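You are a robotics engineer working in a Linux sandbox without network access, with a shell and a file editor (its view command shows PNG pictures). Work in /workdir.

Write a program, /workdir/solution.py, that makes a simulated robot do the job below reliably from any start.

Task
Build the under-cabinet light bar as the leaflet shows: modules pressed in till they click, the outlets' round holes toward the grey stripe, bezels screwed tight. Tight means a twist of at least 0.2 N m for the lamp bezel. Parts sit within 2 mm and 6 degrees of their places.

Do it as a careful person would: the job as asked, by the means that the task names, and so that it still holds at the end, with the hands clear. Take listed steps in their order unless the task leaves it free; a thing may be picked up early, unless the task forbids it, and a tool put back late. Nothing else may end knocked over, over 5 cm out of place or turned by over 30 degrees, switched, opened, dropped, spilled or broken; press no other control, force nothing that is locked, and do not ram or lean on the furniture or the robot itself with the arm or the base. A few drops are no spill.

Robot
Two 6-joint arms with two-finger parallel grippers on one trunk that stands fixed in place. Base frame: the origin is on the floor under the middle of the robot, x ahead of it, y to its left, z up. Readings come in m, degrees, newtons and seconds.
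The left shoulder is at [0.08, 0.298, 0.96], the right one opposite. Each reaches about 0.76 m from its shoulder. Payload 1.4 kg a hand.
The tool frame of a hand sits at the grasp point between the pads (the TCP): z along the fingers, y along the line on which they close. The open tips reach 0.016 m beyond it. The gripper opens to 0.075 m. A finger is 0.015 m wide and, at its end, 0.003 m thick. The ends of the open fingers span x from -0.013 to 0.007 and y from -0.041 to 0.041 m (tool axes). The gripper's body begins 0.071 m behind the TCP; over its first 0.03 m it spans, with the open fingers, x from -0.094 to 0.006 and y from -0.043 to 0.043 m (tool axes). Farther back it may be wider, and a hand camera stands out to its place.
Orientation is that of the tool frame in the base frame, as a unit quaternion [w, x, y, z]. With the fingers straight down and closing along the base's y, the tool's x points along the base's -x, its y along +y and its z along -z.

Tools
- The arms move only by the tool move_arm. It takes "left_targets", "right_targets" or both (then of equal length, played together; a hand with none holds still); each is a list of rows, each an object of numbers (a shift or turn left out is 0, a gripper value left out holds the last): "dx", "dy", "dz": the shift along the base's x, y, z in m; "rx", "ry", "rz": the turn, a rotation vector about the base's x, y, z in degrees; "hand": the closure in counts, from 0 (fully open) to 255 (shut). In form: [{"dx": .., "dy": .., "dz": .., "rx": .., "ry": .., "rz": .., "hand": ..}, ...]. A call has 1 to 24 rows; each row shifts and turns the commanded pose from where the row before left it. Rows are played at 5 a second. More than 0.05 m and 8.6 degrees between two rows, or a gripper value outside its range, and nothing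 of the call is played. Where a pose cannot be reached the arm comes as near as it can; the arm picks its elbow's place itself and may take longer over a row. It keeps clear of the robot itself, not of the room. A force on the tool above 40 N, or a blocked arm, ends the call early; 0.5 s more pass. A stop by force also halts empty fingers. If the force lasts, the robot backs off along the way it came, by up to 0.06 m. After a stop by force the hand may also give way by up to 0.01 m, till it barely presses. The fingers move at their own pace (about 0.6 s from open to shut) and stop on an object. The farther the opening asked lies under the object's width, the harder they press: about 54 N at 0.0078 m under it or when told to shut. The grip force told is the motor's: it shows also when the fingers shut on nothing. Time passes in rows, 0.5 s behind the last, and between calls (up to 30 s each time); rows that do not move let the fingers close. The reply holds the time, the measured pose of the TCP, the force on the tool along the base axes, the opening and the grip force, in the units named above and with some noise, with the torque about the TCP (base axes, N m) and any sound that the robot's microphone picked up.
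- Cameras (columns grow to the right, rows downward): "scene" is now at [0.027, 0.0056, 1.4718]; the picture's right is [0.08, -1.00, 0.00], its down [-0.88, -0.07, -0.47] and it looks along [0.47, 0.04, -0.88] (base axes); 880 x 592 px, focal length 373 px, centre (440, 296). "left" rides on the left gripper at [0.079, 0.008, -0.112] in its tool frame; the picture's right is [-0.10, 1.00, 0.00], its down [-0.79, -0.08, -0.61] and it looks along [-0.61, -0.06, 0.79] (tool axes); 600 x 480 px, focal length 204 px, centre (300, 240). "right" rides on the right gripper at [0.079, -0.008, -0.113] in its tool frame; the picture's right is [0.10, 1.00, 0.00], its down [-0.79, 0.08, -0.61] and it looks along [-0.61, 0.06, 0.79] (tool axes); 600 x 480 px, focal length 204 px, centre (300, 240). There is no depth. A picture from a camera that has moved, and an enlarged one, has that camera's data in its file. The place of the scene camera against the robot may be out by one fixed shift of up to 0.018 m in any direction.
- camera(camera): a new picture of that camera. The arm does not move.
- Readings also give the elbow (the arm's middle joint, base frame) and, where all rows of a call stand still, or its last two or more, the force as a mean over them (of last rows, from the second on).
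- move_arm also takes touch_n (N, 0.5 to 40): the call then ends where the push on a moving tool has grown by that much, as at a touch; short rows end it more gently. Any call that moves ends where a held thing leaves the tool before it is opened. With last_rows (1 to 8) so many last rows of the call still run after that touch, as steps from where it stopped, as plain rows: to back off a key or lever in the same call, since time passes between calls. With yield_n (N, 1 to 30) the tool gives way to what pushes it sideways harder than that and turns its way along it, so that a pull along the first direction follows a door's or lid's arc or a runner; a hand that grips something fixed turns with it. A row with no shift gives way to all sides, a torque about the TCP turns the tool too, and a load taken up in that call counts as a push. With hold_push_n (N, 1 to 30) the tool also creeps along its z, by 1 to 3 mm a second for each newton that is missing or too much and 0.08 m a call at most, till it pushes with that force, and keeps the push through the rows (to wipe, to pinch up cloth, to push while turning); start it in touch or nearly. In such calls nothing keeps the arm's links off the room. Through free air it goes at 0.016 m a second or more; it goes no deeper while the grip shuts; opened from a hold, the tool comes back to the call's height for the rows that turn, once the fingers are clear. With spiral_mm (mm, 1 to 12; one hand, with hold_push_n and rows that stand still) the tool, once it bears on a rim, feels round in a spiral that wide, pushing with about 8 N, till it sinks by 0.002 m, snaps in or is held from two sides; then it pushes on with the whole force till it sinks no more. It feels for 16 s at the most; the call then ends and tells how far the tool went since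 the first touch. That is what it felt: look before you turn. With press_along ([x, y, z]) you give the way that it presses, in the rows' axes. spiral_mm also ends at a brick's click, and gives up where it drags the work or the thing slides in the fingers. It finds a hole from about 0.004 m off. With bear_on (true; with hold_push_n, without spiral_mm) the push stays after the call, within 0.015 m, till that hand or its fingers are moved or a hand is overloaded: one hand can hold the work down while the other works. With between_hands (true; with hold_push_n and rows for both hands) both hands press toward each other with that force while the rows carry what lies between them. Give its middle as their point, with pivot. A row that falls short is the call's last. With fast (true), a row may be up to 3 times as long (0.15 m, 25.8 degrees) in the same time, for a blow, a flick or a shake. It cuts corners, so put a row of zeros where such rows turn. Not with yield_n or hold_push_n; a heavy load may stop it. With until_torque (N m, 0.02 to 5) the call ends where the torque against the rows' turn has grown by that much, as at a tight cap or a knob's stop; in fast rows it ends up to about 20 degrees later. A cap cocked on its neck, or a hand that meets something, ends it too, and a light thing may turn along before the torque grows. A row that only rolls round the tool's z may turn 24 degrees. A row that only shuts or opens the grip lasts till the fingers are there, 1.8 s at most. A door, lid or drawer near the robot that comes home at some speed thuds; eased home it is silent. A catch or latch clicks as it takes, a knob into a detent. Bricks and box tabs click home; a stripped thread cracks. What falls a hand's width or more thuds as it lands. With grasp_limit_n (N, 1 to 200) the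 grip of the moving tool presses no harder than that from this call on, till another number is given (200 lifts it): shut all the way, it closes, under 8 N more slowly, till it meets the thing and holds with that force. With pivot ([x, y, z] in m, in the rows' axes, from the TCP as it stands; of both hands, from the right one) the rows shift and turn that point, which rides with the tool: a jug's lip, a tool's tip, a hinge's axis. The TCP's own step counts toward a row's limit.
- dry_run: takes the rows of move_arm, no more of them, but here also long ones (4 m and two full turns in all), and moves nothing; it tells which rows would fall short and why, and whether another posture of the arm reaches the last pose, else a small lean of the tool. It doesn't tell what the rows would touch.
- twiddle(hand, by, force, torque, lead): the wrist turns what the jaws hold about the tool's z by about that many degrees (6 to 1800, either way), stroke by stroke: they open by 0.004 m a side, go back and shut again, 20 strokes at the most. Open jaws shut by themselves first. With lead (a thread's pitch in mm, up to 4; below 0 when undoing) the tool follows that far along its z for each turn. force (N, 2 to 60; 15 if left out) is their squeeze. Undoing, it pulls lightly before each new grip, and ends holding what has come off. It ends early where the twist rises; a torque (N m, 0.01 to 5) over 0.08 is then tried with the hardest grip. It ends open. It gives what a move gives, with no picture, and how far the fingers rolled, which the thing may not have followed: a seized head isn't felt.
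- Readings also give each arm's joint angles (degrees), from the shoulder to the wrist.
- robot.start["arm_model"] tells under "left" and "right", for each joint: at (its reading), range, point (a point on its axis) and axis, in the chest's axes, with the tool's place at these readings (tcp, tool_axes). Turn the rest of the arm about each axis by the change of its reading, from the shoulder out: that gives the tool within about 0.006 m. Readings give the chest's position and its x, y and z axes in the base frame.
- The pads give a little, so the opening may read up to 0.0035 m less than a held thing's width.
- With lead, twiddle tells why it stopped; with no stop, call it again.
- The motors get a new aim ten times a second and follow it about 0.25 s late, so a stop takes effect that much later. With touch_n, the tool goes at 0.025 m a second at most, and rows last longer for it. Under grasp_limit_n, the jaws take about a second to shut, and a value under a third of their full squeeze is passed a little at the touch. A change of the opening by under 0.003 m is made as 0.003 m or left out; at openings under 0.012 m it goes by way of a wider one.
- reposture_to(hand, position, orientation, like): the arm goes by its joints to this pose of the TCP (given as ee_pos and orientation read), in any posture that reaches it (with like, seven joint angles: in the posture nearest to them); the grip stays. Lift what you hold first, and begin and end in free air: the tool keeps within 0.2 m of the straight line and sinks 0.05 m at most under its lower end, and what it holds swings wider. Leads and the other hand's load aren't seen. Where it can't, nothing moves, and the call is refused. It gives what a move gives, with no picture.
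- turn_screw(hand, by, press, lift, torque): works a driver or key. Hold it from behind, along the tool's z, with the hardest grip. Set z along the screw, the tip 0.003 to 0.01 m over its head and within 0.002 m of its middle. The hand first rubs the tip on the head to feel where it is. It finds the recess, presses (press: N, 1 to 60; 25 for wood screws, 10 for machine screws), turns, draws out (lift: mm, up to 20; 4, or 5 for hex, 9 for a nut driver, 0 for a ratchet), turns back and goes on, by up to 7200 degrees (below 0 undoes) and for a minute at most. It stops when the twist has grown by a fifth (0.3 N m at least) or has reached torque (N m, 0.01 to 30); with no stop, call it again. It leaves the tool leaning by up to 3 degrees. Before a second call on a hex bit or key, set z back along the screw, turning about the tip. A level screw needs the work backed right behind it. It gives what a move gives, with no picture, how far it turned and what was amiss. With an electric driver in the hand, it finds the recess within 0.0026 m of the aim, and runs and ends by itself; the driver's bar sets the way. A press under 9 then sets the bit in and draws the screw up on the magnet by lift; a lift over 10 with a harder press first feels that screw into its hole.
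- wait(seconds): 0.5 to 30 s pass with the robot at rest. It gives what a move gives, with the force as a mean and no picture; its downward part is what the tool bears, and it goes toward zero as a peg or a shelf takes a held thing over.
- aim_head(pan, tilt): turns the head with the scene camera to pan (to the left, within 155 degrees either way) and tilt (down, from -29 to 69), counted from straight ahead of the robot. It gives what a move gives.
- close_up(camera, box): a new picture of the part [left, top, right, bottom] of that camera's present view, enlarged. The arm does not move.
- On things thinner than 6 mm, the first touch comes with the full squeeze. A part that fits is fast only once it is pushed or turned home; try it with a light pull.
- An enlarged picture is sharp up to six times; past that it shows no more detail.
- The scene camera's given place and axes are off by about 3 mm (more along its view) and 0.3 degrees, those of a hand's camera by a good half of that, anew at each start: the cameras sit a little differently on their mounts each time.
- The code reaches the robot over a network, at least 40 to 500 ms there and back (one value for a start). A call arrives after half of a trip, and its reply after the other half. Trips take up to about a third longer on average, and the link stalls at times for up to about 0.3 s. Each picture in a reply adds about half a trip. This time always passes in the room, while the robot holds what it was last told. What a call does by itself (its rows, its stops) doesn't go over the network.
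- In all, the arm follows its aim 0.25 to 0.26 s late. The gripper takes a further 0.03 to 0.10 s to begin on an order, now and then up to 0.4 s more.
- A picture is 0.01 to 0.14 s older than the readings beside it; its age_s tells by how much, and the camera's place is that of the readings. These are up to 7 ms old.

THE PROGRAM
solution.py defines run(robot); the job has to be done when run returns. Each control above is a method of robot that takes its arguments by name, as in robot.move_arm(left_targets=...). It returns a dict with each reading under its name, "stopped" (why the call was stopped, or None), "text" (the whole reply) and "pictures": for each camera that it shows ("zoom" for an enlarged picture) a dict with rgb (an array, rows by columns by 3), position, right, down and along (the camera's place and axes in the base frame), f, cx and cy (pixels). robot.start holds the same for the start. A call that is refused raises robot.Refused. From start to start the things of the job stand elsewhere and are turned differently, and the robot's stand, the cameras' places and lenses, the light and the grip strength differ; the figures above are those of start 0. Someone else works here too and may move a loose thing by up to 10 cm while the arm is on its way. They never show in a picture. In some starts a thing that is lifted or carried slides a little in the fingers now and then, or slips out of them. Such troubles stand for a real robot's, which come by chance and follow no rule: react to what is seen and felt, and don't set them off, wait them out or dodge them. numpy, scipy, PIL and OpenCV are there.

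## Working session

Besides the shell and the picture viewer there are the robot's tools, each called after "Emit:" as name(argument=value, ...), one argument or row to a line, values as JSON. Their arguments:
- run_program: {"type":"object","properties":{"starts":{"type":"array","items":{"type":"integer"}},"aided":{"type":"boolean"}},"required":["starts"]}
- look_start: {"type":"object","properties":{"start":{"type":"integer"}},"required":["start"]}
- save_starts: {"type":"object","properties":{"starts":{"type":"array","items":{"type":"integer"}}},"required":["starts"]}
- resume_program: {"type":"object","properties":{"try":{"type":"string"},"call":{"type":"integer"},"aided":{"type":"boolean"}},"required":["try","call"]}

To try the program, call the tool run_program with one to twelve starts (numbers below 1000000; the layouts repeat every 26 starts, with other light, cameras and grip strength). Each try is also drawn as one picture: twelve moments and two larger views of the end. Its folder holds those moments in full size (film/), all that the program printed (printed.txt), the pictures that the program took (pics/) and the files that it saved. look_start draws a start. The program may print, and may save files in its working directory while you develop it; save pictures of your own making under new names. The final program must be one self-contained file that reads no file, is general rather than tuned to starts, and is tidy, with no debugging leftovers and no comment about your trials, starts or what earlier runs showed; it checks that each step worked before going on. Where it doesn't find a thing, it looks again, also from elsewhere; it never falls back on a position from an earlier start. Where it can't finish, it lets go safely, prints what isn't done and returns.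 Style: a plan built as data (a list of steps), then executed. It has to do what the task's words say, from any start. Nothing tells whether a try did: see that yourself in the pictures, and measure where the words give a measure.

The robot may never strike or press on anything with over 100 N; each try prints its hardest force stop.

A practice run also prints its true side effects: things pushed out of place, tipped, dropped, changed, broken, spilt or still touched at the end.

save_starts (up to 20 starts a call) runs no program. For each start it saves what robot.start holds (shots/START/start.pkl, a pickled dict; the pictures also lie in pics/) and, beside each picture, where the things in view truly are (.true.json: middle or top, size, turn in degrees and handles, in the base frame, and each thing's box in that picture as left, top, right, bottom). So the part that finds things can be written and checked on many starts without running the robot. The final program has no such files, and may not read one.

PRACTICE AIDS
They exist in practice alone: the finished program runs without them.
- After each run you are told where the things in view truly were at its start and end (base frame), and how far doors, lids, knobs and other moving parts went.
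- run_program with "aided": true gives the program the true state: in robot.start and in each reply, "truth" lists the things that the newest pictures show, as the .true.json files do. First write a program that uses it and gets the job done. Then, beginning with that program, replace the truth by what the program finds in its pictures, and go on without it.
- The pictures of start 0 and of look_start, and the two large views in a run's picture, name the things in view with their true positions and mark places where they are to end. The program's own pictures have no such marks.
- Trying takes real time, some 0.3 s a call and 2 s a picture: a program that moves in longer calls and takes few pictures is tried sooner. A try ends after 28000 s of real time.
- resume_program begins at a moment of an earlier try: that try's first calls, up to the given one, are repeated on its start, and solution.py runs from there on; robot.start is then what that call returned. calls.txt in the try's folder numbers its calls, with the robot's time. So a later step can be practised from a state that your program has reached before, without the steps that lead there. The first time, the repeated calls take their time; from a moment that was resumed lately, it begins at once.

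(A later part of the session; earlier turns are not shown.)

```bash
cd /workdir && ls && ls src dev && wc -l src/* && cat dev/build.py
```

```text
dev
pics
runs
shots
solution.py
src
start0
dev:
__pycache__
brief.sh
build.py
calib.py
dbg.py
exp.py
fit0.py
layouts.pkl
lib.py
load.py
replay.py
rooms.pkl
sheet.py
show.sh
src_032
src_034
stats.py
sub.py
t_count.py
t_exam.py
t_findbar.py
t_gather.py
t_moves.py
t_plan.py
t_reach.py
t_refit.py
t_rooms.py
t_stripe.py
t_survey.py
t_turn.py
topple.py

src:
a_geometry.py
b_shapes.py
c_vision.py
d_tracker.py
e_arm.py
f_survey.py
g_planner.py
h_bench.py
i_handler.py
j_fitter.py
k_main.py
   165 src/a_geometry.py
   354 src/b_shapes.py
   107 src/c_vision.py
   217 src/d_tracker.py
   214 src/e_arm.py
   295 src/f_survey.py
   278 src/g_planner.py
   198 src/h_bench.py
   273 src/i_handler.py
   347 src/j_fitter.py
   156 src/k_main.py
  2604 total
"""python dev/build.py [out]  -> final file;  python dev/build.py --dev 'body of run' -> self-contained file with logs"""
import glob,re,sys
dev='--dev' in sys.argv
out=[]
for f in sorted(glob.glob('/workdir/src/[a-z]_*.py')):
    out.append(''.join(l for l in open(f) if dev or not l.rstrip().endswith('#D')).strip('\n'))
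s='\n\n\n'.join(out)+'\n'
if dev:
    body=sys.argv[2] if len(sys.argv)>2 else 'full(robot)'
    s+='\n\n'+open('/workdir/dev/dbg.py').read()+'\n\ndef run(robot):\n'+''.join('    '+l+'\n' for l in body.split('\n'))
else:
    bad=re.findall(r'.*(?<![.\w])(?:log|rel|shown|keep|moves|ckpt)\(.*',s); assert not bad, bad
compile(s,'solution.py','exec')
open(sys.argv[1] if len(sys.argv)>1 and not dev else '/workdir/solution.py','w').write(s); print(len(s.split('\n')),'lines')
```

```bash
cd /workdir && cp -r src dev/src_036 && cat src/a_geometry.py src/b_shapes.py
```

```text
"""Builds the under-cabinet light bar with two arms and three cameras."""
import collections
import copy
import functools
import itertools
import math
import re

import cv2
import numpy as np
from scipy import ndimage
from scipy.spatial import ConvexHull
from scipy.spatial.transform import Rotation

MM = 0.001
DEG = math.pi / 180
TABLE_Z = 0.74
BAR_Z = 0.773
SIDES = ("left", "right")


# ---------------------------------------------------------------- poses

def turn(axis, angle):
    """Rotation by an angle in degrees about x (0), y (1) or z (2)."""
    c, s = math.cos(angle * DEG), math.sin(angle * DEG)
    if axis == 0:
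        return np.array([[1, 0, 0], [0, c, -s], [0, s, c]])
    if axis == 1:
        return np.array([[c, 0, s], [0, 1, 0], [-s, 0, c]])
    return np.array([[c, -s, 0], [s, c, 0], [0, 0, 1]])


def rot(vector):
    x, y, z = vector
    angle = math.sqrt(x * x + y * y + z * z) + 1e-30
    k = np.array([[0, -z, y], [z, 0, -x], [-y, x, 0]]) / angle
    return np.eye(3) + math.sin(angle) * k + (1 - math.cos(angle)) * k @ k


def rotvec(matrix):
    v = 0.5 * np.array([matrix[2, 1] - matrix[1, 2], matrix[0, 2] - matrix[2, 0], matrix[1, 0] - matrix[0, 1]])
    sine, cosine = math.sqrt(v @ v), (np.trace(matrix) - 1) / 2
    if cosine < -0.9:
        return Rotation.from_matrix(matrix).as_rotvec()
    return v * math.atan2(sine, cosine) / (sine + 1e-30)


def frame(position=(0, 0, 0), rotation=None):
    pose = np.eye(4)
    pose[:3, 3] = position
    if rotation is not None:
        pose[:3, :3] = rotation
    return pose


def upright(x, y, z, yaw=0.0):
    return frame((x, y, z), turn(2, yaw))


def inverse(pose):
    return frame(-pose[:3, :3].T @ pose[:3, 3], pose[:3, :3].T)


def shifted(pose, shift):
    return frame(pose[:3, 3] + shift, pose[:3, :3])


def raised(pose, height):
    return shifted(pose, (0, 0, height))


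def apply(pose, points):
    return np.asarray(points) @ pose[:3, :3].T + pose[:3, 3]


def yaw_of(pose):
    return math.atan2(pose[1, 0] - pose[0, 1], pose[0, 0] + pose[1, 1]) / DEG


def heading_of(direction):
    return math.atan2(direction[1], direction[0]) / DEG


def lean_of(pose):
    return math.acos(min(1.0, max(-1.0, pose[2, 2]))) / DEG


def wrap(angle, period=360):
    return (angle + period / 2) % period - period / 2


def apart(a, b):
    """Distance and angle between two poses."""
    return norm(b[:3, 3] - a[:3, 3]), norm(rotvec(b[:3, :3] @ a[:3, :3].T)) / DEG


def norm(vector):
    return float(np.linalg.norm(vector))


def unit(vectors):
    return vectors / (np.linalg.norm(vectors, axis=-1, keepdims=True) + 1e-12)


def attitude(heading, tilt, bank=0.0):
    """Fingers down, leaning toward the heading by tilt; bank lifts one end of the closing line."""
    return turn(2, heading) @ turn(0, bank) @ turn(1, -tilt) @ np.diag([-1.0, 1.0, -1.0])


# ---------------------------------------------------------------- kinematics

ARM_BASE = {"left": np.array([0.06, 0.3, 0.96]), "right": np.array([0.06, -0.3, 0.96])}
SHOULDER, UPPER_ARM, FOREARM, WRIST = 0.02, 0.264, 0.2522, 0.074
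HAND = np.array([0.044, 0.0, 0.1663])
JOINT_LOW = np.array([-120, -80, 0, -72, -86, -116])
JOINT_HIGH = np.array([120, 114, 155, 99, 86, 116])


def forward(side, q):
    """Tool pose for swing, shoulder, elbow, wrist pitch, wrist yaw and roll in degrees."""
    a, b, c = q[1] * DEG, (q[1] + q[2]) * DEG, (q[1] + q[2] + q[3]) * DEG
    out = SHOULDER + UPPER_ARM * math.sin(a) + FOREARM * math.sin(b) + WRIST * math.sin(c)
    up = UPPER_ARM * math.cos(a) + FOREARM * math.cos(b) + WRIST * math.cos(c)
    swing = turn(2, q[0])
    rotation = swing @ turn(1, c / DEG) @ turn(0, q[4]) @ turn(2, q[5])
    return frame(ARM_BASE[side] + swing @ (out, 0, up) + rotation @ HAND, rotation)


def solve(side, rotations, positions, bend=0.0):
    """Joint angles and spare reach for one or many tool poses; the elbow keeps at least this bend."""
    w = positions - rotations @ HAND - ARM_BASE[side]
    swing = np.arctan2(w[..., 1], w[..., 0])
    cs, sn = np.cos(swing)[..., None], np.sin(swing)[..., None]
    ahead = cs * rotations[..., 0, :] + sn * rotations[..., 1, :]
    across = cs * rotations[..., 1, :] - sn * rotations[..., 0, :]
    pitch = np.arctan2(ahead[..., 2], rotations[..., 2, 2]) % (2 * np.pi)
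    out = np.hypot(w[..., 0], w[..., 1]) - SHOULDER - WRIST * np.sin(pitch)
    up = w[..., 2] - WRIST * np.cos(pitch)
    span = np.hypot(out, up)
    cosine = (span ** 2 - UPPER_ARM ** 2 - FOREARM ** 2) / (2 * UPPER_ARM * FOREARM)
    elbow = np.arccos(np.clip(cosine, -1, math.cos(bend * DEG)))
    shoulder = np.arctan2(out, up) - np.arctan2(FOREARM * np.sin(elbow), UPPER_ARM + FOREARM * np.cos(elbow))
    q = np.stack([swing, shoulder, elbow, pitch - shoulder - elbow, np.arcsin(np.clip(-across[..., 2], -1, 1)),
                  np.arctan2(across[..., 0], across[..., 1])], -1)
    return q / DEG, UPPER_ARM + FOREARM - span


def joints(side, pose, bend=0.0):
    return solve(side, pose[:3, :3], pose[:3, 3], bend)[0]


def outward(side, pose):
    """The level direction from an arm's base to a place."""
    return unit((pose[:3, 3] - ARM_BASE[side]) * (1, 1, 0))


def jacobian(side, q, point):
    """Shift of a point of the tool (m) and the tool's turn, for a radian of each joint."""
    pose = forward(side, q)
    columns = []
    for nudge in 0.01 * np.eye(6):
        moved = forward(side, q + nudge)
        columns.append(np.r_[apply(moved, point) - apply(pose, point), rotvec(moved[:3, :3] @ pose[:3, :3].T)])
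    return np.array(columns).T / (0.01 * DEG)
# ---------------------------------------------------------------- shapes (given in mm)

class Shape:
    """Edges for matching against pictures and convex solids for hiding them.

    The origin is the middle of the underside. Polarity +1 means brighter on the left of an
    edge's direction as seen from the camera, -1 darker, 0 not known.
    """

    def __init__(self):
        self.samples = np.zeros((0, 12))
        self.cones = []
        self.solids = []
        self.openings = []
        self.hulls = []
        self.rest = np.eye(4)

    @property
    def corners(self):
        return np.vstack(self.hulls)

    @property
    def middle(self):
        return (self.corners.min(0) + self.corners.max(0)) / 2

    def _add(self, points, tangents, polarity, out=(0, 0, 0), fillet=0.0, weight=1.0):
        block = np.zeros((len(points), 12))
        block[:, :3], block[:, 3:6], block[:, 6:9] = points * MM, tangents, out
        block[:, 9:] = polarity, fillet * MM, weight
        self.samples = np.vstack([self.samples, block])

    def line(self, a, b, polarity=0, step=1.5, trim=1.0, **more):
        a, b = np.array(a, float), np.array(b, float)
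        length = norm(b - a)
        along = np.linspace(trim, length - trim, max(2, int(length / step)))
        self._add(a + along[:, None] * unit(b - a), unit(b - a), polarity, **more)

    def rectangle(self, x, y, z, half_x, half_y, polarity=0, rise=1, **more):
        corners = [(x - half_x, y - half_y, z), (x + half_x, y - half_y, z),
                   (x + half_x, y + half_y, z), (x - half_x, y + half_y, z)]
        for k, side in enumerate([(0, -1), (1, 0), (0, 1), (-1, 0)]):
            self.line(corners[k], corners[(k + 1) % 4], polarity, out=unit(np.array([*side, rise])), **more)

    def circle(self, radius, z, polarity=0, y=0.0, rise=1, **more):
        angles = np.linspace(0, 2 * np.pi, int(radius * 3.5) + 8, endpoint=False)
        radial = np.c_[np.cos(angles), np.sin(angles), 0 * angles]
        self._add(radial * radius + (0, y, z), np.cross((0, 0, 1), radial), polarity,
                  out=unit(radial + (0, 0, rise)), **more)

    def solid(self, corners):
        corners = np.array(corners, float) * MM
        self.solids.append(np.unique(ConvexHull(corners).equations.round(7), axis=0))
        self.hulls.append(corners)

    def joined(self, other, place, marked=False):
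        """This shape with another one fixed to it, whose edges count only if they are marked."""
        whole, own, added = Shape(), self.samples, other.samples[marked & (other.samples[:, 11] >= 1)][::2]
        if other.cones:
            own = own[other.depth(apply(inverse(place), own[:, :3])) < -1.2 * MM]
        added[:, :3], added[:, 11] = apply(place, added[:, :3]), 1
        added[:, 3:9] = (added[:, 3:9].reshape(-1, 2, 3) @ place[:3, :3].T).reshape(-1, 6)
        whole.samples = np.vstack([own, added])
        whole.solids, whole.hulls = list(self.solids), list(self.hulls)
        for corners in other.hulls:
            whole.solid(apply(place, corners) / MM)
        whole.samples = whole.samples[whole.depth(whole.samples[:, :3]) < 1.2 * MM]
        return whole

    def depth(self, points):
        """How deep points lie within the solids; below 0 outside."""
        return np.max([-(points @ planes[:, :3].T + planes[:, 3]).max(-1) for planes in self.solids], 0)

    def box(self, x, y, z):
        self.solid(list(itertools.product(x, y, z)))

    def block(self, half_x, half_y, low, high, fillet=0.0, top=1.0, bottom=1.0):
        """A box with its edges; top and bottom weigh the level ones."""
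        self.box((-half_x, half_x), (-half_y, half_y), (low, high))
        trim = 1.0 + fillet
        if top:
            self.rectangle(0, 0, high, half_x, half_y, fillet=fillet, trim=trim, weight=top)
        if bottom:
            self.rectangle(0, 0, low, half_x, half_y, rise=-1, fillet=fillet, trim=trim, weight=bottom)
        for i, j in itertools.product((-1, 1), repeat=2):
            self.line((i * half_x, j * half_y, low), (i * half_x, j * half_y, high),
                      out=unit(np.array([i, j, 0])), fillet=fillet, trim=trim)

    def cone(self, low_radius, low, high_radius, high, y=0.0, outline=True):
        angles = np.arange(24) * np.pi / 12
        self.solid([(r * math.cos(a), y + r * math.sin(a), z)
                    for r, z in ((low_radius, low), (high_radius, high)) for a in angles])
        if outline:
            self.cones.append(np.array([low_radius, low, high_radius, high]) * MM)

    def edges(self, eye):
        """Points, directions, polarities and weights of the edges that show from a point."""
        s = self.samples
        points, tangents, out, fillet = s[:, :3], s[:, 3:6], s[:, 6:9], s[:, 10:11]
        grazing = unit(np.cross(tangents, points - eye))
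        facing = (grazing * out).sum(1, keepdims=True)
        outline = abs(facing) > math.sqrt(0.5)
        points = points + fillet * (np.where(outline, grazing * np.sign(facing), out) - math.sqrt(2) * out)
        found = [np.c_[points, tangents, s[:, 9], s[:, 11] * np.where(outline | (fillet < 1 * MM), 1, 0.15)[:, 0]]]
        for low_radius, low, high_radius, high in self.cones:
            slope = (high_radius - low_radius) / (high - low)
            cosine = (low_radius + slope * (eye[2] - low)) / (math.hypot(eye[0], eye[1]) + 1e-9)
            for sign in (-1, 1) if abs(cosine) < 0.95 else ():
                angle = math.atan2(eye[1], eye[0]) + sign * math.acos(cosine)
                radial = np.array([math.cos(angle), math.sin(angle), 0])
                a, b = radial * low_radius + (0, 0, low), radial * high_radius + (0, 0, high)
                steps = np.linspace(0.12, 0.88, max(2, int((high - low) / (1.5 * MM))))[:, None]
                found.append(np.c_[a + steps * (b - a), 0 * steps + unit(b - a), 0 * steps, 0 * steps + 1])
        found = np.vstack(found)
        points = found[:, :3]
        within, shut_in = np.zeros((2, len(points)), bool)
        for radius, z in np.reshape(self.openings, (-1, 2)) * MM:
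            below = (np.hypot(points[:, 0], points[:, 1]) < radius + 1e-4) & (points[:, 2] < z - 1e-4)
            below &= points[:, 2] > 1e-4
            way_out = points + (eye - points) * (z - points[:, 2:]) / np.maximum(eye[2] - points[:, 2:], 1e-6)
            within |= below
            shut_in |= below & (np.hypot(way_out[:, 0], way_out[:, 1]) > radius - 0.5 * MM)
        return found[~np.where(within, shut_in, self.hides(points, eye, -0.75 * MM))]

    def hides(self, points, eye, margin):
        hidden = np.zeros(len(points), bool)
        for planes in self.solids:
            height = points @ planes[:, :3].T + planes[:, 3] - margin
            climb = (eye - points) @ planes[:, :3].T
            cross = -height / np.where(abs(climb) < 1e-12, 1e-12, climb)
            enter = np.where(climb <= -1e-12, cross, 0).max(1).clip(0)
            hidden |= enter < np.where(climb > -1e-12, cross, 1).min(1).clip(None, 1)
        return hidden


class Fallen(Shape):
    """A part as it lies after a fall: the origin is under the pinch, x points to the side that comes up next."""

    def __init__(self, own, up, next_up, pinch):
        super().__init__()
        across = unit(np.cross(up, next_up))
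        axes = unit(np.array([np.cross(across, up), across, up]))
        rest = frame(-axes @ pinch * MM, axes)
        self.own, self.rest = own, raised(rest, -apply(rest, own.corners)[:, 2].min())
        self.pinch = max(apply(self.rest, np.array(pinch) * MM)[2], 12 * MM)
        for corners in own.hulls:
            self.solid(apply(self.rest, corners) / MM)

    def edges(self, eye):
        edges = self.own.edges(apply(inverse(self.rest), eye))
        edges[:, :3], edges[:, 3:6] = apply(self.rest, edges[:, :3]), edges[:, 3:6] @ self.rest[:3, :3].T
        return edges


SOCKETS = (172, 0, -172)
POCKETS = (110, 62, -62, -110)
BAR_END = 215


def bar_shape():
    """The housing; its origin is the middle of its top."""
    shape = Shape()
    shape.box((-40, 40), (-BAR_END, BAR_END), (-32, 0))
    shape.rectangle(0, 0, 0, 40, BAR_END, 1, step=2.5)
    for y in POCKETS:
        shape.rectangle(0, y, 0, 17.5, 14.5, -1)
    for y in SOCKETS:
        shape.circle(20, 5.8, -1, y=y)
        shape.cone(24, 0, 23.5, 5.8, y=y, outline=False)
    return shape


def module_shape(kind):
    shape = Shape()
    shape.block(17.2, 14.2, 1.4, 21.2, top=0)
    shape.block(21.05, 17.5, 21.2, 32.05, fillet=1.5)
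    if kind == "switch":
        shape.box((-13, 13), (-8.9, 8.9), (32, 35))
        shape.rectangle(0, 0, 35, 13, 8.9, weight=0.3)
    if kind == "usb":
        for x in (-6.8, 6.8):
            shape.rectangle(x, 0, 32.05, 2.4, 6.85, weight=0.2)
    return shape


def cover_shape():
    """The slot opens toward -y."""
    shape = Shape()
    shape.block(40.05, 7.75, 0.2, 29.9, fillet=0.65, bottom=0)
    shape.line((-40, 7.75, 0.2), (40, 7.75, 0.2))
    for x in (-1, 1):
        shape.line((40 * x, -7.75, 0.2), (40 * x, 7.75, 0.2))
        shape.line((40 * x, -7.75, 0.2), (12.75 * x, -7.75, 0.2))
    shape.samples[abs(shape.samples[:, 4]) > 0.5, 11] = 3
    return shape


def lamp_shape():
    shape = Shape()
    shape.cone(19.4, 0, 19.4, 15.6)
    shape.cone(8.5, 15.6, 7.2, 20.6)
    shape.circle(19.4, 15.6)
    shape.circle(19.4, 0.5, weight=0.5)
    shape.circle(19.4, 11.6, weight=0.3)
    shape.circle(19.4, 8.35, weight=0.3)
    shape.circle(8.5, 15.6, weight=0.3)
    shape.circle(7.2, 20.6, weight=0.5)
    return shape


def reflector_shape():
    shape = Shape()
    shape.cone(19.25, 0, 19.25, 10.9)
    shape.circle(19.25, 10.9)
    shape.circle(19.25, 0.8, weight=0.3)
    shape.circle(16.3, 10.9)
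    shape.circle(16.3, 6.4, weight=0.7)
    shape.circle(9.1, 3.4)
    shape.circle(9.1, 0.8, weight=0.5)
    shape.openings = [(16.3, 10.9), (9.1, 3.4)]
    return shape


def lens_shape():
    shape = Shape()
    shape.cone(19.3, 4, 19.3, 10.05)
    shape.circle(19.3, 10.05)
    shape.circle(19.3, 4)
    return shape


def bezel_shape():
    shape = Shape()
    shape.cone(28, 0, 28.7, 30)
    shape.cone(28.5, 30, 28, 37.3, outline=False)
    shape.circle(26.3, 39)
    shape.circle(15.8, 39, -1)
    shape.circle(28, 0.1, weight=0.5)
    return shape


def stacks_shape():
    """The space to keep out of, round the loosely stacked lamp parts."""
    shape = Shape()
    for y in SOCKETS:
        shape.cone(38, 0, 38, 48, y=y)
    return shape


def leaflet_shape():
    """A board that leans back from its foot."""
    shape = Shape()
    shape.line((0, -207, 0), (0, 207, 0))
    for y in (-207, 207):
        shape.line((0, y, 0), (38, y, 60), step=1)
    for x in range(0, 160, 4):
        shape.box((x - 2, 200), (-209, 209), (0, 1.65 * x + 9))
    return shape


def hand_shape(gap):
    """Fingers and gripper body in the tool frame."""
    shape = Shape()
    half = gap / MM / 2
    for side in (-1, 1):
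        tip = [(x, side * (half + y), 15.5) for x in (-6, 7.2) for y in (0.3, 2.8)]
        knee = [(x, side * (half + y), -12) for x in (-26, 7.6) for y in (0.3, 8)]
        root = [(x, side * (half + y), -60) for x in (-60, 8.5) for y in (2, 29)]
        shape.solid(tip + knee)
        shape.solid(knee + root)
    shape.box((-94, 9), (-70, 70), (-101, -68))
    return shape


BAR, STACKS, LEAFLET = bar_shape(), stacks_shape(), leaflet_shape()
SHAPES = {"outlet": module_shape("outlet"), "usb": module_shape("usb"), "switch": module_shape("switch"),
          "cover": cover_shape(), "lamp": lamp_shape(), "reflector": reflector_shape(), "lens": lens_shape(),
          "bezel": bezel_shape()}
MODULES = ("outlet", "usb", "switch")
ROUND = ("lamp", "reflector", "lens", "bezel")
LOOSE = ("reflector", "lens")
MARKED = ("cover", "usb", "switch", "bezel")


def cut_slot(shape):
    shape.solids, shape.hulls = [], []
    shape.box((-40, 40), (1.6, 7.75), (0.2, 29.9))
    shape.box((-40, 40), (-7.75, 7.75), (24.6, 29.9))
    shape.line((-12.9, -7.75, 24.6), (12.9, -7.75, 24.6))
    for side in (-1, 1):
        shape.box((20.9 * side, 40 * side), (-7.75, 7.75), (0.2, 29.9))
        shape.box((12.9 * side, 40 * side), (-7.75, -3.8), (0.2, 29.9))
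        rim = [(x * side, y, 0.2) for x, y in ((12.9, -7.75), (12.9, -3.8), (20.9, -3.8), (20.9, 1.6), (0, 1.6))]
        for a, b in zip([(12.9 * side, -7.75, 24.6), *rim], rim):
            shape.line(a, b, step=0.8, trim=0.7)


def whole_shape(kind):
    """A part's shape with what tells its underside from its top."""
    shape = copy.deepcopy(SHAPES[kind])
    shape.samples[:, 11] = np.minimum(shape.samples[:, 11], 1)
    if kind == "cover":
        cut_slot(shape)
    if kind in MODULES:
        shape.block(15.8, 12.7, 0, 1.4, top=0, bottom=0.3)
    if kind == "lens":
        shape.cone(15.9, 0, 15.9, 4)
        shape.cone(19.3, 10.05, 4, 12, outline=False)
    if kind == "bezel":
        shape.cone(28, 37.3, 26.3, 39, outline=False)
    for radius in {"lamp": (3.4,), "reflector": (10.1, 19.3), "lens": (15.9,), "bezel": (25.3, 28.1)}.get(kind, ()):
        shape.circle(radius, 0, rise=-1, weight=0.5)
    return shape


WHOLE = {kind: whole_shape(kind) for kind in SHAPES}

# A fallen part is turned by an angle, and so tips into the next way to lie, till it is upright.
Fall = collections.namedtuple("Fall", "kind then angle")
FALLS = {}


def add_fall(kind, way, up, pinch, then=None, angle=78):
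    form, then = f"{kind} {way}", f"{kind} {then}" if then else kind
    FALLS[form], SHAPES[form] = Fall(kind, then, angle), Fallen(WHOLE[kind], up, SHAPES[then].rest[2, :3], pinch)


def add_falls():
    for kind in MODULES:
        add_fall(kind, "on its side", (0, 0.988, 0.156), (0, 0, 21))
        add_fall(kind, "on end", (0.985, 0, 0.174), (0, 0, 21))
        add_fall(kind, "upside down", (0, 0, -1), (0, 0, 19), "on its side")
    for kind, low, high in (("lamp", 4, 14), ("reflector", 0, 13), ("lens", 0, 13), ("bezel", 18, 24)):
        add_fall(kind, "on its side", (1, 0, 0), (0, 0, high))
        add_fall(kind, "upside down", (0, 0, -1), (0, 0, low), "on its side", 90 if kind in LOOSE else 84)
    add_fall("lamp", "leaning", (0.375, 0, -0.927), (0, 0, 4), "on its side", 66)
    add_fall("cover", "on end", (1, 0, 0), (24, 0, 17), angle=80)
    add_fall("cover", "on its other end", (-1, 0, 0), (-24, 0, 17), angle=80)
    for way, up in (("on its back", (0, -1, 0)), ("on its face", (0, 1, 0)), ("upside down", (0, 0, -1))):
        add_fall("cover", way, up, (24, 0, 15), "on end", 90)


add_falls()


def height_of(form):
    return SHAPES[form].corners[:, 2].max()


def assembled(steps):
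    """The housing with these steps' parts in their seats."""
    shape = BAR
    for step in steps:
        shape = shape.joined(SHAPES[step.kind], step.seat, step.kind in MARKED)
    return shape
```

```bash
cd /workdir && cat src/c_vision.py src/d_tracker.py
```

```text
# ---------------------------------------------------------------- pictures

View = collections.namedtuple("View", "camera hand")


class Picture:
    """One camera picture with the camera's place as the robot reads it."""

    def __init__(self, camera, data):
        self.camera = camera
        self.rgb = np.asarray(data["rgb"])
        self.f, self.centre = float(data["f"]), np.array([data["cx"], data["cy"]], float)
        u, _, vt = np.linalg.svd(np.array([data["right"], data["down"], data["along"]], float).T)
        self.read = frame(data["position"], u @ vt)
        self.image = cv2.GaussianBlur(self.rgb.astype(np.float32), (0, 0), 0.8)
        self.size = np.array(self.rgb.shape[1::-1])
        self.hand = None
        self._field = None

    def project(self, points):
        return self.centre + self.f * points[..., :2] / np.maximum(points[..., 2:], 1e-3)

    def inside(self, points, border=3):
        uv = self.project(points)
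        return (points[..., 2] > 0.03) & ((uv > border) & (uv < self.size - border)).all(-1)

    def sample(self, uv, image=None):
        maps = (uv - 0.5).astype(np.float32).reshape(-1, uv.shape[-2], 2)
        values = cv2.remap(self.image if image is None else image, maps, None, cv2.INTER_LINEAR,
                           borderMode=cv2.BORDER_REPLICATE)
        return values.reshape(*uv.shape[:-1], -1)

    def normals(self, points, tangents):
        along = unit(self.project(points + 1e-4 * tangents) - self.project(points))
        return np.c_[along[:, 1], -along[:, 0]]

    def field(self):
        """Edge direction (as a doubled angle) and brightness slope, both scaled to at most one."""
        if self._field is None:
            self._field = edge_field(self.image)
        return self._field

    def masked(self, mask):
        """This picture with no edges where the mask is 0."""
        other = copy.copy(self)
        other._field = self.field() * mask[..., None]
        return other

    def trace(self, points, normals, polarity, reach):
        """Pixel offsets along the normals to the likeliest edges, and those edges' strength."""
        steps = np.arange(-math.ceil(reach) - 2, math.ceil(reach) + 2.1, 0.5)
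        lines = self.project(points)[:, None] + steps[:, None] * normals[:, None]
        across = normals[:, None, ::-1] * (1, -1)
        profile = sum(self.sample(lines + k * across) for k in (-1.2, 0, 1.2)) / 3
        slope = profile[:, 3:] - profile[:, :-3]
        size = np.sqrt((slope ** 2).mean(2))
        size = np.where(slope.sum(2) * polarity[:, None] < 0, 0.1 * size, size)
        steps = steps[:-3] + 0.75
        strength = size / (size + 3 + 0.03 * profile[:, 1:-2].mean(2))
        peak = (size[:, 1:-1] >= size[:, :-2]) & (size[:, 1:-1] > size[:, 2:])
        score = peak * (strength ** 2 * size ** 0.25 * np.exp(-0.5 * (steps / reach) ** 2))[:, 1:-1]
        rows, best = np.arange(len(points)), score.argmax(1) + 1
        a, b, c = size[rows, best - 1], size[rows, best], size[rows, best + 1]
        offset = steps[best] + 0.25 * np.clip((a - c) / np.minimum(a - 2 * b + c, -1e-6), -1, 1)
        brighter = slope[rows, best].mean(1) / (profile[rows, best + 1].mean(1) + 10)
        return offset + 0.45 * np.tanh(2 * brighter), strength[rows, best] * peak[rows, best - 1]


def edge_field(image, blur=1.0):
    image = cv2.GaussianBlur(image, (0, 0), 0.7)
    gx, gy = cv2.Sobel(image, cv2.CV_32F, 1, 0) / 8, cv2.Sobel(image, cv2.CV_32F, 0, 1) / 8
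    xx, yy, xy = (gx * gx).mean(2), (gy * gy).mean(2), (gx * gy).mean(2)
    power = xx + yy + (1.5 + 0.02 * image.mean(2)) ** 2
    field = np.dstack([(xx - yy) / power, 2 * xy / power, gx.mean(2) / np.sqrt(power), gy.mean(2) / np.sqrt(power)])
    return cv2.GaussianBlur(field, (0, 0), blur)


def edge_code(normals, polarity):
    """What edge_field holds on an ideal edge."""
    x, y, signed = normals[:, 0], normals[:, 1], abs(polarity)
    return np.c_[(x * x - y * y) * (1 - signed), 2 * x * y * (1 - signed), x * polarity, y * polarity]


def visible_edges(picture, shape, pose, blockers=()):
    """A shape's edges in camera axes; pose and the blockers' poses are in camera axes too."""
    edges = shape.edges(inverse(pose)[:3, 3])
    edges[:, :3], edges[:, 3:6] = apply(pose, edges[:, :3]), edges[:, 3:6] @ pose[:3, :3].T
    edges = edges[picture.inside(edges[:, :3])]
    for other, place, margin in blockers:
        back = inverse(place)
        edges = edges[~other.hides(apply(back, edges[:, :3]), back[:3, 3], margin)]
    return edges


def shift_scores(picture, edges, shifts):
    """How well the edges lie on the picture's edges after each of the shifts (camera axes)."""
    edges = edges[::max(1, len(edges) // 150)]
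    code = edge_code(picture.normals(edges[:, :3], edges[:, 3:6]), edges[:, 6]) * edges[:, 7:]
    points = edges[None, :, :3] + shifts[:, None]
    values = picture.sample(picture.project(points), picture.field()) * picture.inside(points)[..., None]
    return np.einsum("snk,nk->s", values, code) / edges[:, 7].sum()


def peaks(scores, count, width=3):
    """Indices of the highest local maxima of an array."""
    found = np.argwhere(scores == ndimage.maximum_filter(scores, width, mode="nearest"))
    return found[np.argsort(-scores[tuple(found.T)])[:count]]
# ---------------------------------------------------------------- where things truly are

ARM_STATE = {"left": 0, "right": 21}
SCENE_STATE, BAR_STATE, PART_STATE = slice(42, 48), slice(48, 51), slice(51, 57)
BACKLASH = 0.13
JOINT_SCATTER = 0.17
REACHES = ((2, 1.2, 0.7, 0.5), (6, 4, 3, 2, 1.2, 0.7, 0.5))


def twist(values):
    return frame(values[:3] * MM, rot(values[3:] * DEG))


def fading(side):
    return slice(ARM_STATE[side] + 15, ARM_STATE[side] + 21)


class Tracker:
    """A Kalman filter over the arms' errors, the cameras' mounts, the bar and one part (mm, degrees).

    Each arm has six joint offsets, three sags, six mount errors and six offsets that fade as it moves.
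    """

    def __init__(self):
        self.mounts = {}
        self.shape, self.holder, self.nominal = None, None, np.eye(4)
        self.built = BAR
        self.reset()

    def reset(self):
        arm_mean = np.r_[np.zeros(6), 0.4, 0.15, 2.0, np.zeros(12)]
        arm_spread = np.r_[[2.0] * 6, 0.4, 0.4, 1.5, [1.8] * 3, [0.17] * 3, [JOINT_SCATTER] * 6]
        self.state = np.r_[arm_mean, arm_mean, np.zeros(15)]
        self.cov = np.diag(np.r_[arm_spread, arm_spread, [10] * 3, [0.3] * 3, 30, 30, 5, np.zeros(6)] ** 2)

    def offsets(self, side, q, lag, state=None):
        own = (self.state if state is None else state)[ARM_STATE[side]:]
        a, b, c = np.sin(np.cumsum(q[1:4]) * DEG)
        wrist = 0.12 * c
        elbow = wrist + 0.48 * b
        sag = np.r_[0, own[6:9] * (elbow + 0.77 * a, elbow, wrist), 0, 0]
        return own[:6] + sag + own[15:21] - BACKLASH * lag

    def tool(self, side, q, lag, state=None):
        return forward(side, q + self.offsets(side, q, lag, state))

    def camera(self, picture, state=None):
        state = self.state if state is None else state
        if picture.hand is None:
            return picture.read @ twist(state[SCENE_STATE])
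        side, (q, lag, _) = picture.camera, picture.hand
        return self.tool(side, q, lag, state) @ self.mount(side, state)

    def mount(self, side, state):
        return self.mounts[side] @ twist(state[ARM_STATE[side] + 9:ARM_STATE[side] + 15])

    def bar(self, state=None):
        x, y, yaw = (self.state if state is None else state)[BAR_STATE]
        return upright(x * MM, y * MM, BAR_Z, yaw)

    def part(self, state=None):
        """The followed part's pose: in the frame of the hand or the bar that holds it, else in the base frame."""
        return self.nominal @ twist((self.state if state is None else state)[PART_STATE])

    def follow(self, shape, pose, spread, holder=None):
        self.shape, self.holder, self.nominal = shape, holder, pose
        self.state[PART_STATE] = 0
        self.cov[PART_STATE], self.cov[:, PART_STATE] = 0, 0
        self.loosen(PART_STATE, spread)

    def twin(self):
        other = copy.copy(self)
        other.state, other.cov = self.state.copy(), self.cov.copy()
        return other

    def place_bar(self, pose, spread):
        self.state[BAR_STATE] = *pose[:2, 3] / MM, yaw_of(pose)
        self.cov[BAR_STATE], self.cov[:, BAR_STATE] = 0, 0
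        self.loosen(BAR_STATE, spread)

    def forget(self):
        self.follow(None, np.eye(4), np.zeros(6))

    def loosen(self, where, spread):
        self.cov[where, where] += np.diag(np.array(spread, float) ** 2)

    def arm_moved(self, side, travel):
        keep = np.ones(len(self.state))
        where = fading(side)
        keep[where] = np.exp(-(travel + min(3, 10 * travel.max())) / 20)
        self.state *= keep
        self.cov *= np.outer(keep, keep)
        self.loosen(where, JOINT_SCATTER * np.sqrt(1 - keep[where] ** 2))

    def seen(self, picture, what, state=None):
        """Pose of the bar, the part or the hand in the camera's axes."""
        state = self.state if state is None else state
        if what == "hand":
            return inverse(self.mount(picture.camera, state))
        if what == "part" and self.holder in SIDES:
            return inverse(self.mount(self.holder, state)) @ self.part(state)
        pose = inverse(self.camera(picture, state))
        if what == "bar" or self.holder == "bar":
            pose = pose @ self.bar(state)
        return pose if what == "bar" else pose @ self.part(state)

    def _slopes(self, picture, what):
        """How the pose in the camera's axes twists with each entry of the state."""
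        back = inverse(self.seen(picture, what))
        slopes = np.zeros((6, len(self.state)))
        start = ARM_STATE.get(picture.camera)
        own = np.r_[SCENE_STATE] if start is None else np.arange(start, start + 21)
        for k in np.r_[own, BAR_STATE, PART_STATE]:
            state = self.state.copy()
            state[k] += 0.01
            change = self.seen(picture, what, state) @ back
            slopes[:, k] = np.r_[change[:3, 3], rotvec(change[:3, :3])] / 0.01
        return slopes

    def edges(self, picture, what):
        bar, blockers = self.seen(picture, "bar"), []
        if picture.hand is not None:
            blockers.append((hand_shape(picture.hand[2]), self.seen(picture, "hand"), 1.2 * MM))
        if what == "part":
            blockers.append((self.built, bar, -0.5 * MM))
            return visible_edges(picture, self.shape, self.seen(picture, "part"), blockers)
        if self.shape is not None and self.holder in (None, "bar", picture.camera):
            blockers.append((self.shape, self.seen(picture, "part"), 1.5 * MM))
        return visible_edges(picture, self.built, bar, blockers)

    def _guesses(self, picture, what, span, rolls, count):
        """States for the best of a grid of shifts across the view, and of rolls about it."""
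        edges = self.edges(picture, what)
        if len(edges) < 12:
            return []
        ray = unit(np.median(edges[:, :3], axis=0))
        middle = ray * np.median(np.linalg.norm(edges[:, :3], axis=1))
        a = unit(np.cross(ray, (0, 1, 0)))
        b = np.cross(ray, a)
        steps = np.linspace(-span, span, 2 * min(25, int(span * picture.f / middle[2] / 1.5) + 1) + 1)
        shifts = (steps[:, None, None] * a + steps[:, None] * b).reshape(-1, 3)
        scores = []
        for roll in rolls:
            rolled, spin = edges.copy(), rot(ray * roll * DEG)
            rolled[:, :3], rolled[:, 3:6] = edges[:, :3] @ spin.T, edges[:, 3:6] @ spin.T
            scores.append(shift_scores(picture, rolled, shifts).reshape(len(steps), -1))
        rows = [np.r_[a, np.cross(middle, a)], np.r_[b, np.cross(middle, b)], np.r_[0, 0, 0, ray]]
        used = 3 if len(rolls) > 1 else 2
        slopes = np.array(rows[:used]) @ self._slopes(picture, what)
        noise = np.diag(np.array([0.1 * MM, 0.1 * MM, 0.5 * DEG])[:used] ** 2)
        gain = self.cov @ slopes.T @ np.linalg.inv(slopes @ self.cov @ slopes.T + noise)
        return [self.state + gain @ np.array([steps[i], steps[j], rolls[k] * DEG])[:used]
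                for k, i, j in peaks(np.array(scores), count)]

    def _measure(self, picture, what, reach, slopes):
        edges = self.edges(picture, what)
        if len(edges) < 12:
            return None
        points = edges[:, :3]
        normals = picture.normals(points, edges[:, 3:6])
        scale = picture.f / points[:, 2]
        reach = max(1.2, reach * MM * float(np.median(scale)))
        offset, strength = picture.trace(points, normals, edges[:, 6], reach)
        push = np.c_[normals, -(normals * points[:, :2]).sum(1) / points[:, 2]] * scale[:, None]
        noise = np.hypot(0.3, 0.1 * MM * scale)
        return (np.c_[push, np.cross(points, push)] @ slopes, offset, strength, edges[:, 7], noise, reach)

    def _refine(self, pictures, what, start, reaches):
        """Draws the state onto the pictures' edges. Returns the covariance and the share of edges found."""
        slopes, identity = None, np.eye(len(start))
        for reach in reaches:
            if slopes is None or reach > 1.5:
                slopes = [self._slopes(picture, what) for picture in pictures]
            found = [self._measure(picture, what, reach, slope) for picture, slope in zip(pictures, slopes)]
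            found = [measured for measured in found if measured]
            step = np.zeros(len(start))
            for _ in range(4):
                normal, pull = 0 * identity, 0 * step
                for rows, offset, strength, weight, noise, pixels in found:
                    miss = (offset - rows @ step) / np.maximum(1.5 * noise, 0.4 * pixels)
                    weights = weight * strength ** 2 / (1 + miss ** 2) ** 2 / noise ** 2 / (1 + weight.sum() / 60)
                    normal += rows.T @ (rows * weights[:, None])
                    pull += rows.T @ (weights * offset)
                cov = np.linalg.solve(identity + self.cov @ normal, self.cov)
                step = start - self.state + cov @ (pull - normal @ (start - self.state))
            self.state = self.state + step
        hits = sum(weight @ ((abs(offset - rows @ step) < 2.2 * noise) & (strength > 0.35))
                   for rows, offset, strength, weight, noise, _ in found)
        return (cov + cov.T) / 2, hits / (8 + sum(measured[3].sum() for measured in found))

    def _best_fit(self, pictures, what, span, rolls):
        start = self.state
        guesses = self._guesses(pictures[0], what, span * MM, rolls, 3) if span else []
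        best = (0.0, start, self.cov)
        order = REACHES[::-1] if what == "bar" and len(rolls) > 1 else REACHES
        for reaches, guess in itertools.product(order, guesses[:1] + [start] + guesses[1:]):
            if best[0] > (0.75 if reaches is order[0] else 0.65):
                break
            self.state = guess
            cov, share = self._refine(pictures, what, start, reaches)
            if share > best[0]:
                best = (share, self.state, cov)
        return best

    def fit(self, pictures, what, span=0, rolls=(0,), least=0.5):
        """Fits the bar or the part, first sought up to span (mm) from where it is expected.

        Returns the share of its edges that were found; under the least share nothing is changed.
        """
        share, state, cov = self.twin()._best_fit(pictures, what, span, rolls)
        if 0 < share < least and pictures[0].hand is not None:
            looser = self.twin()
            looser.loosen(fading(pictures[0].camera), [2 * JOINT_SCATTER] * 6)
            share, state, cov = looser._best_fit(pictures, what, span, rolls)
        if share >= least:
            self.state, self.cov = state, cov
        return share
```

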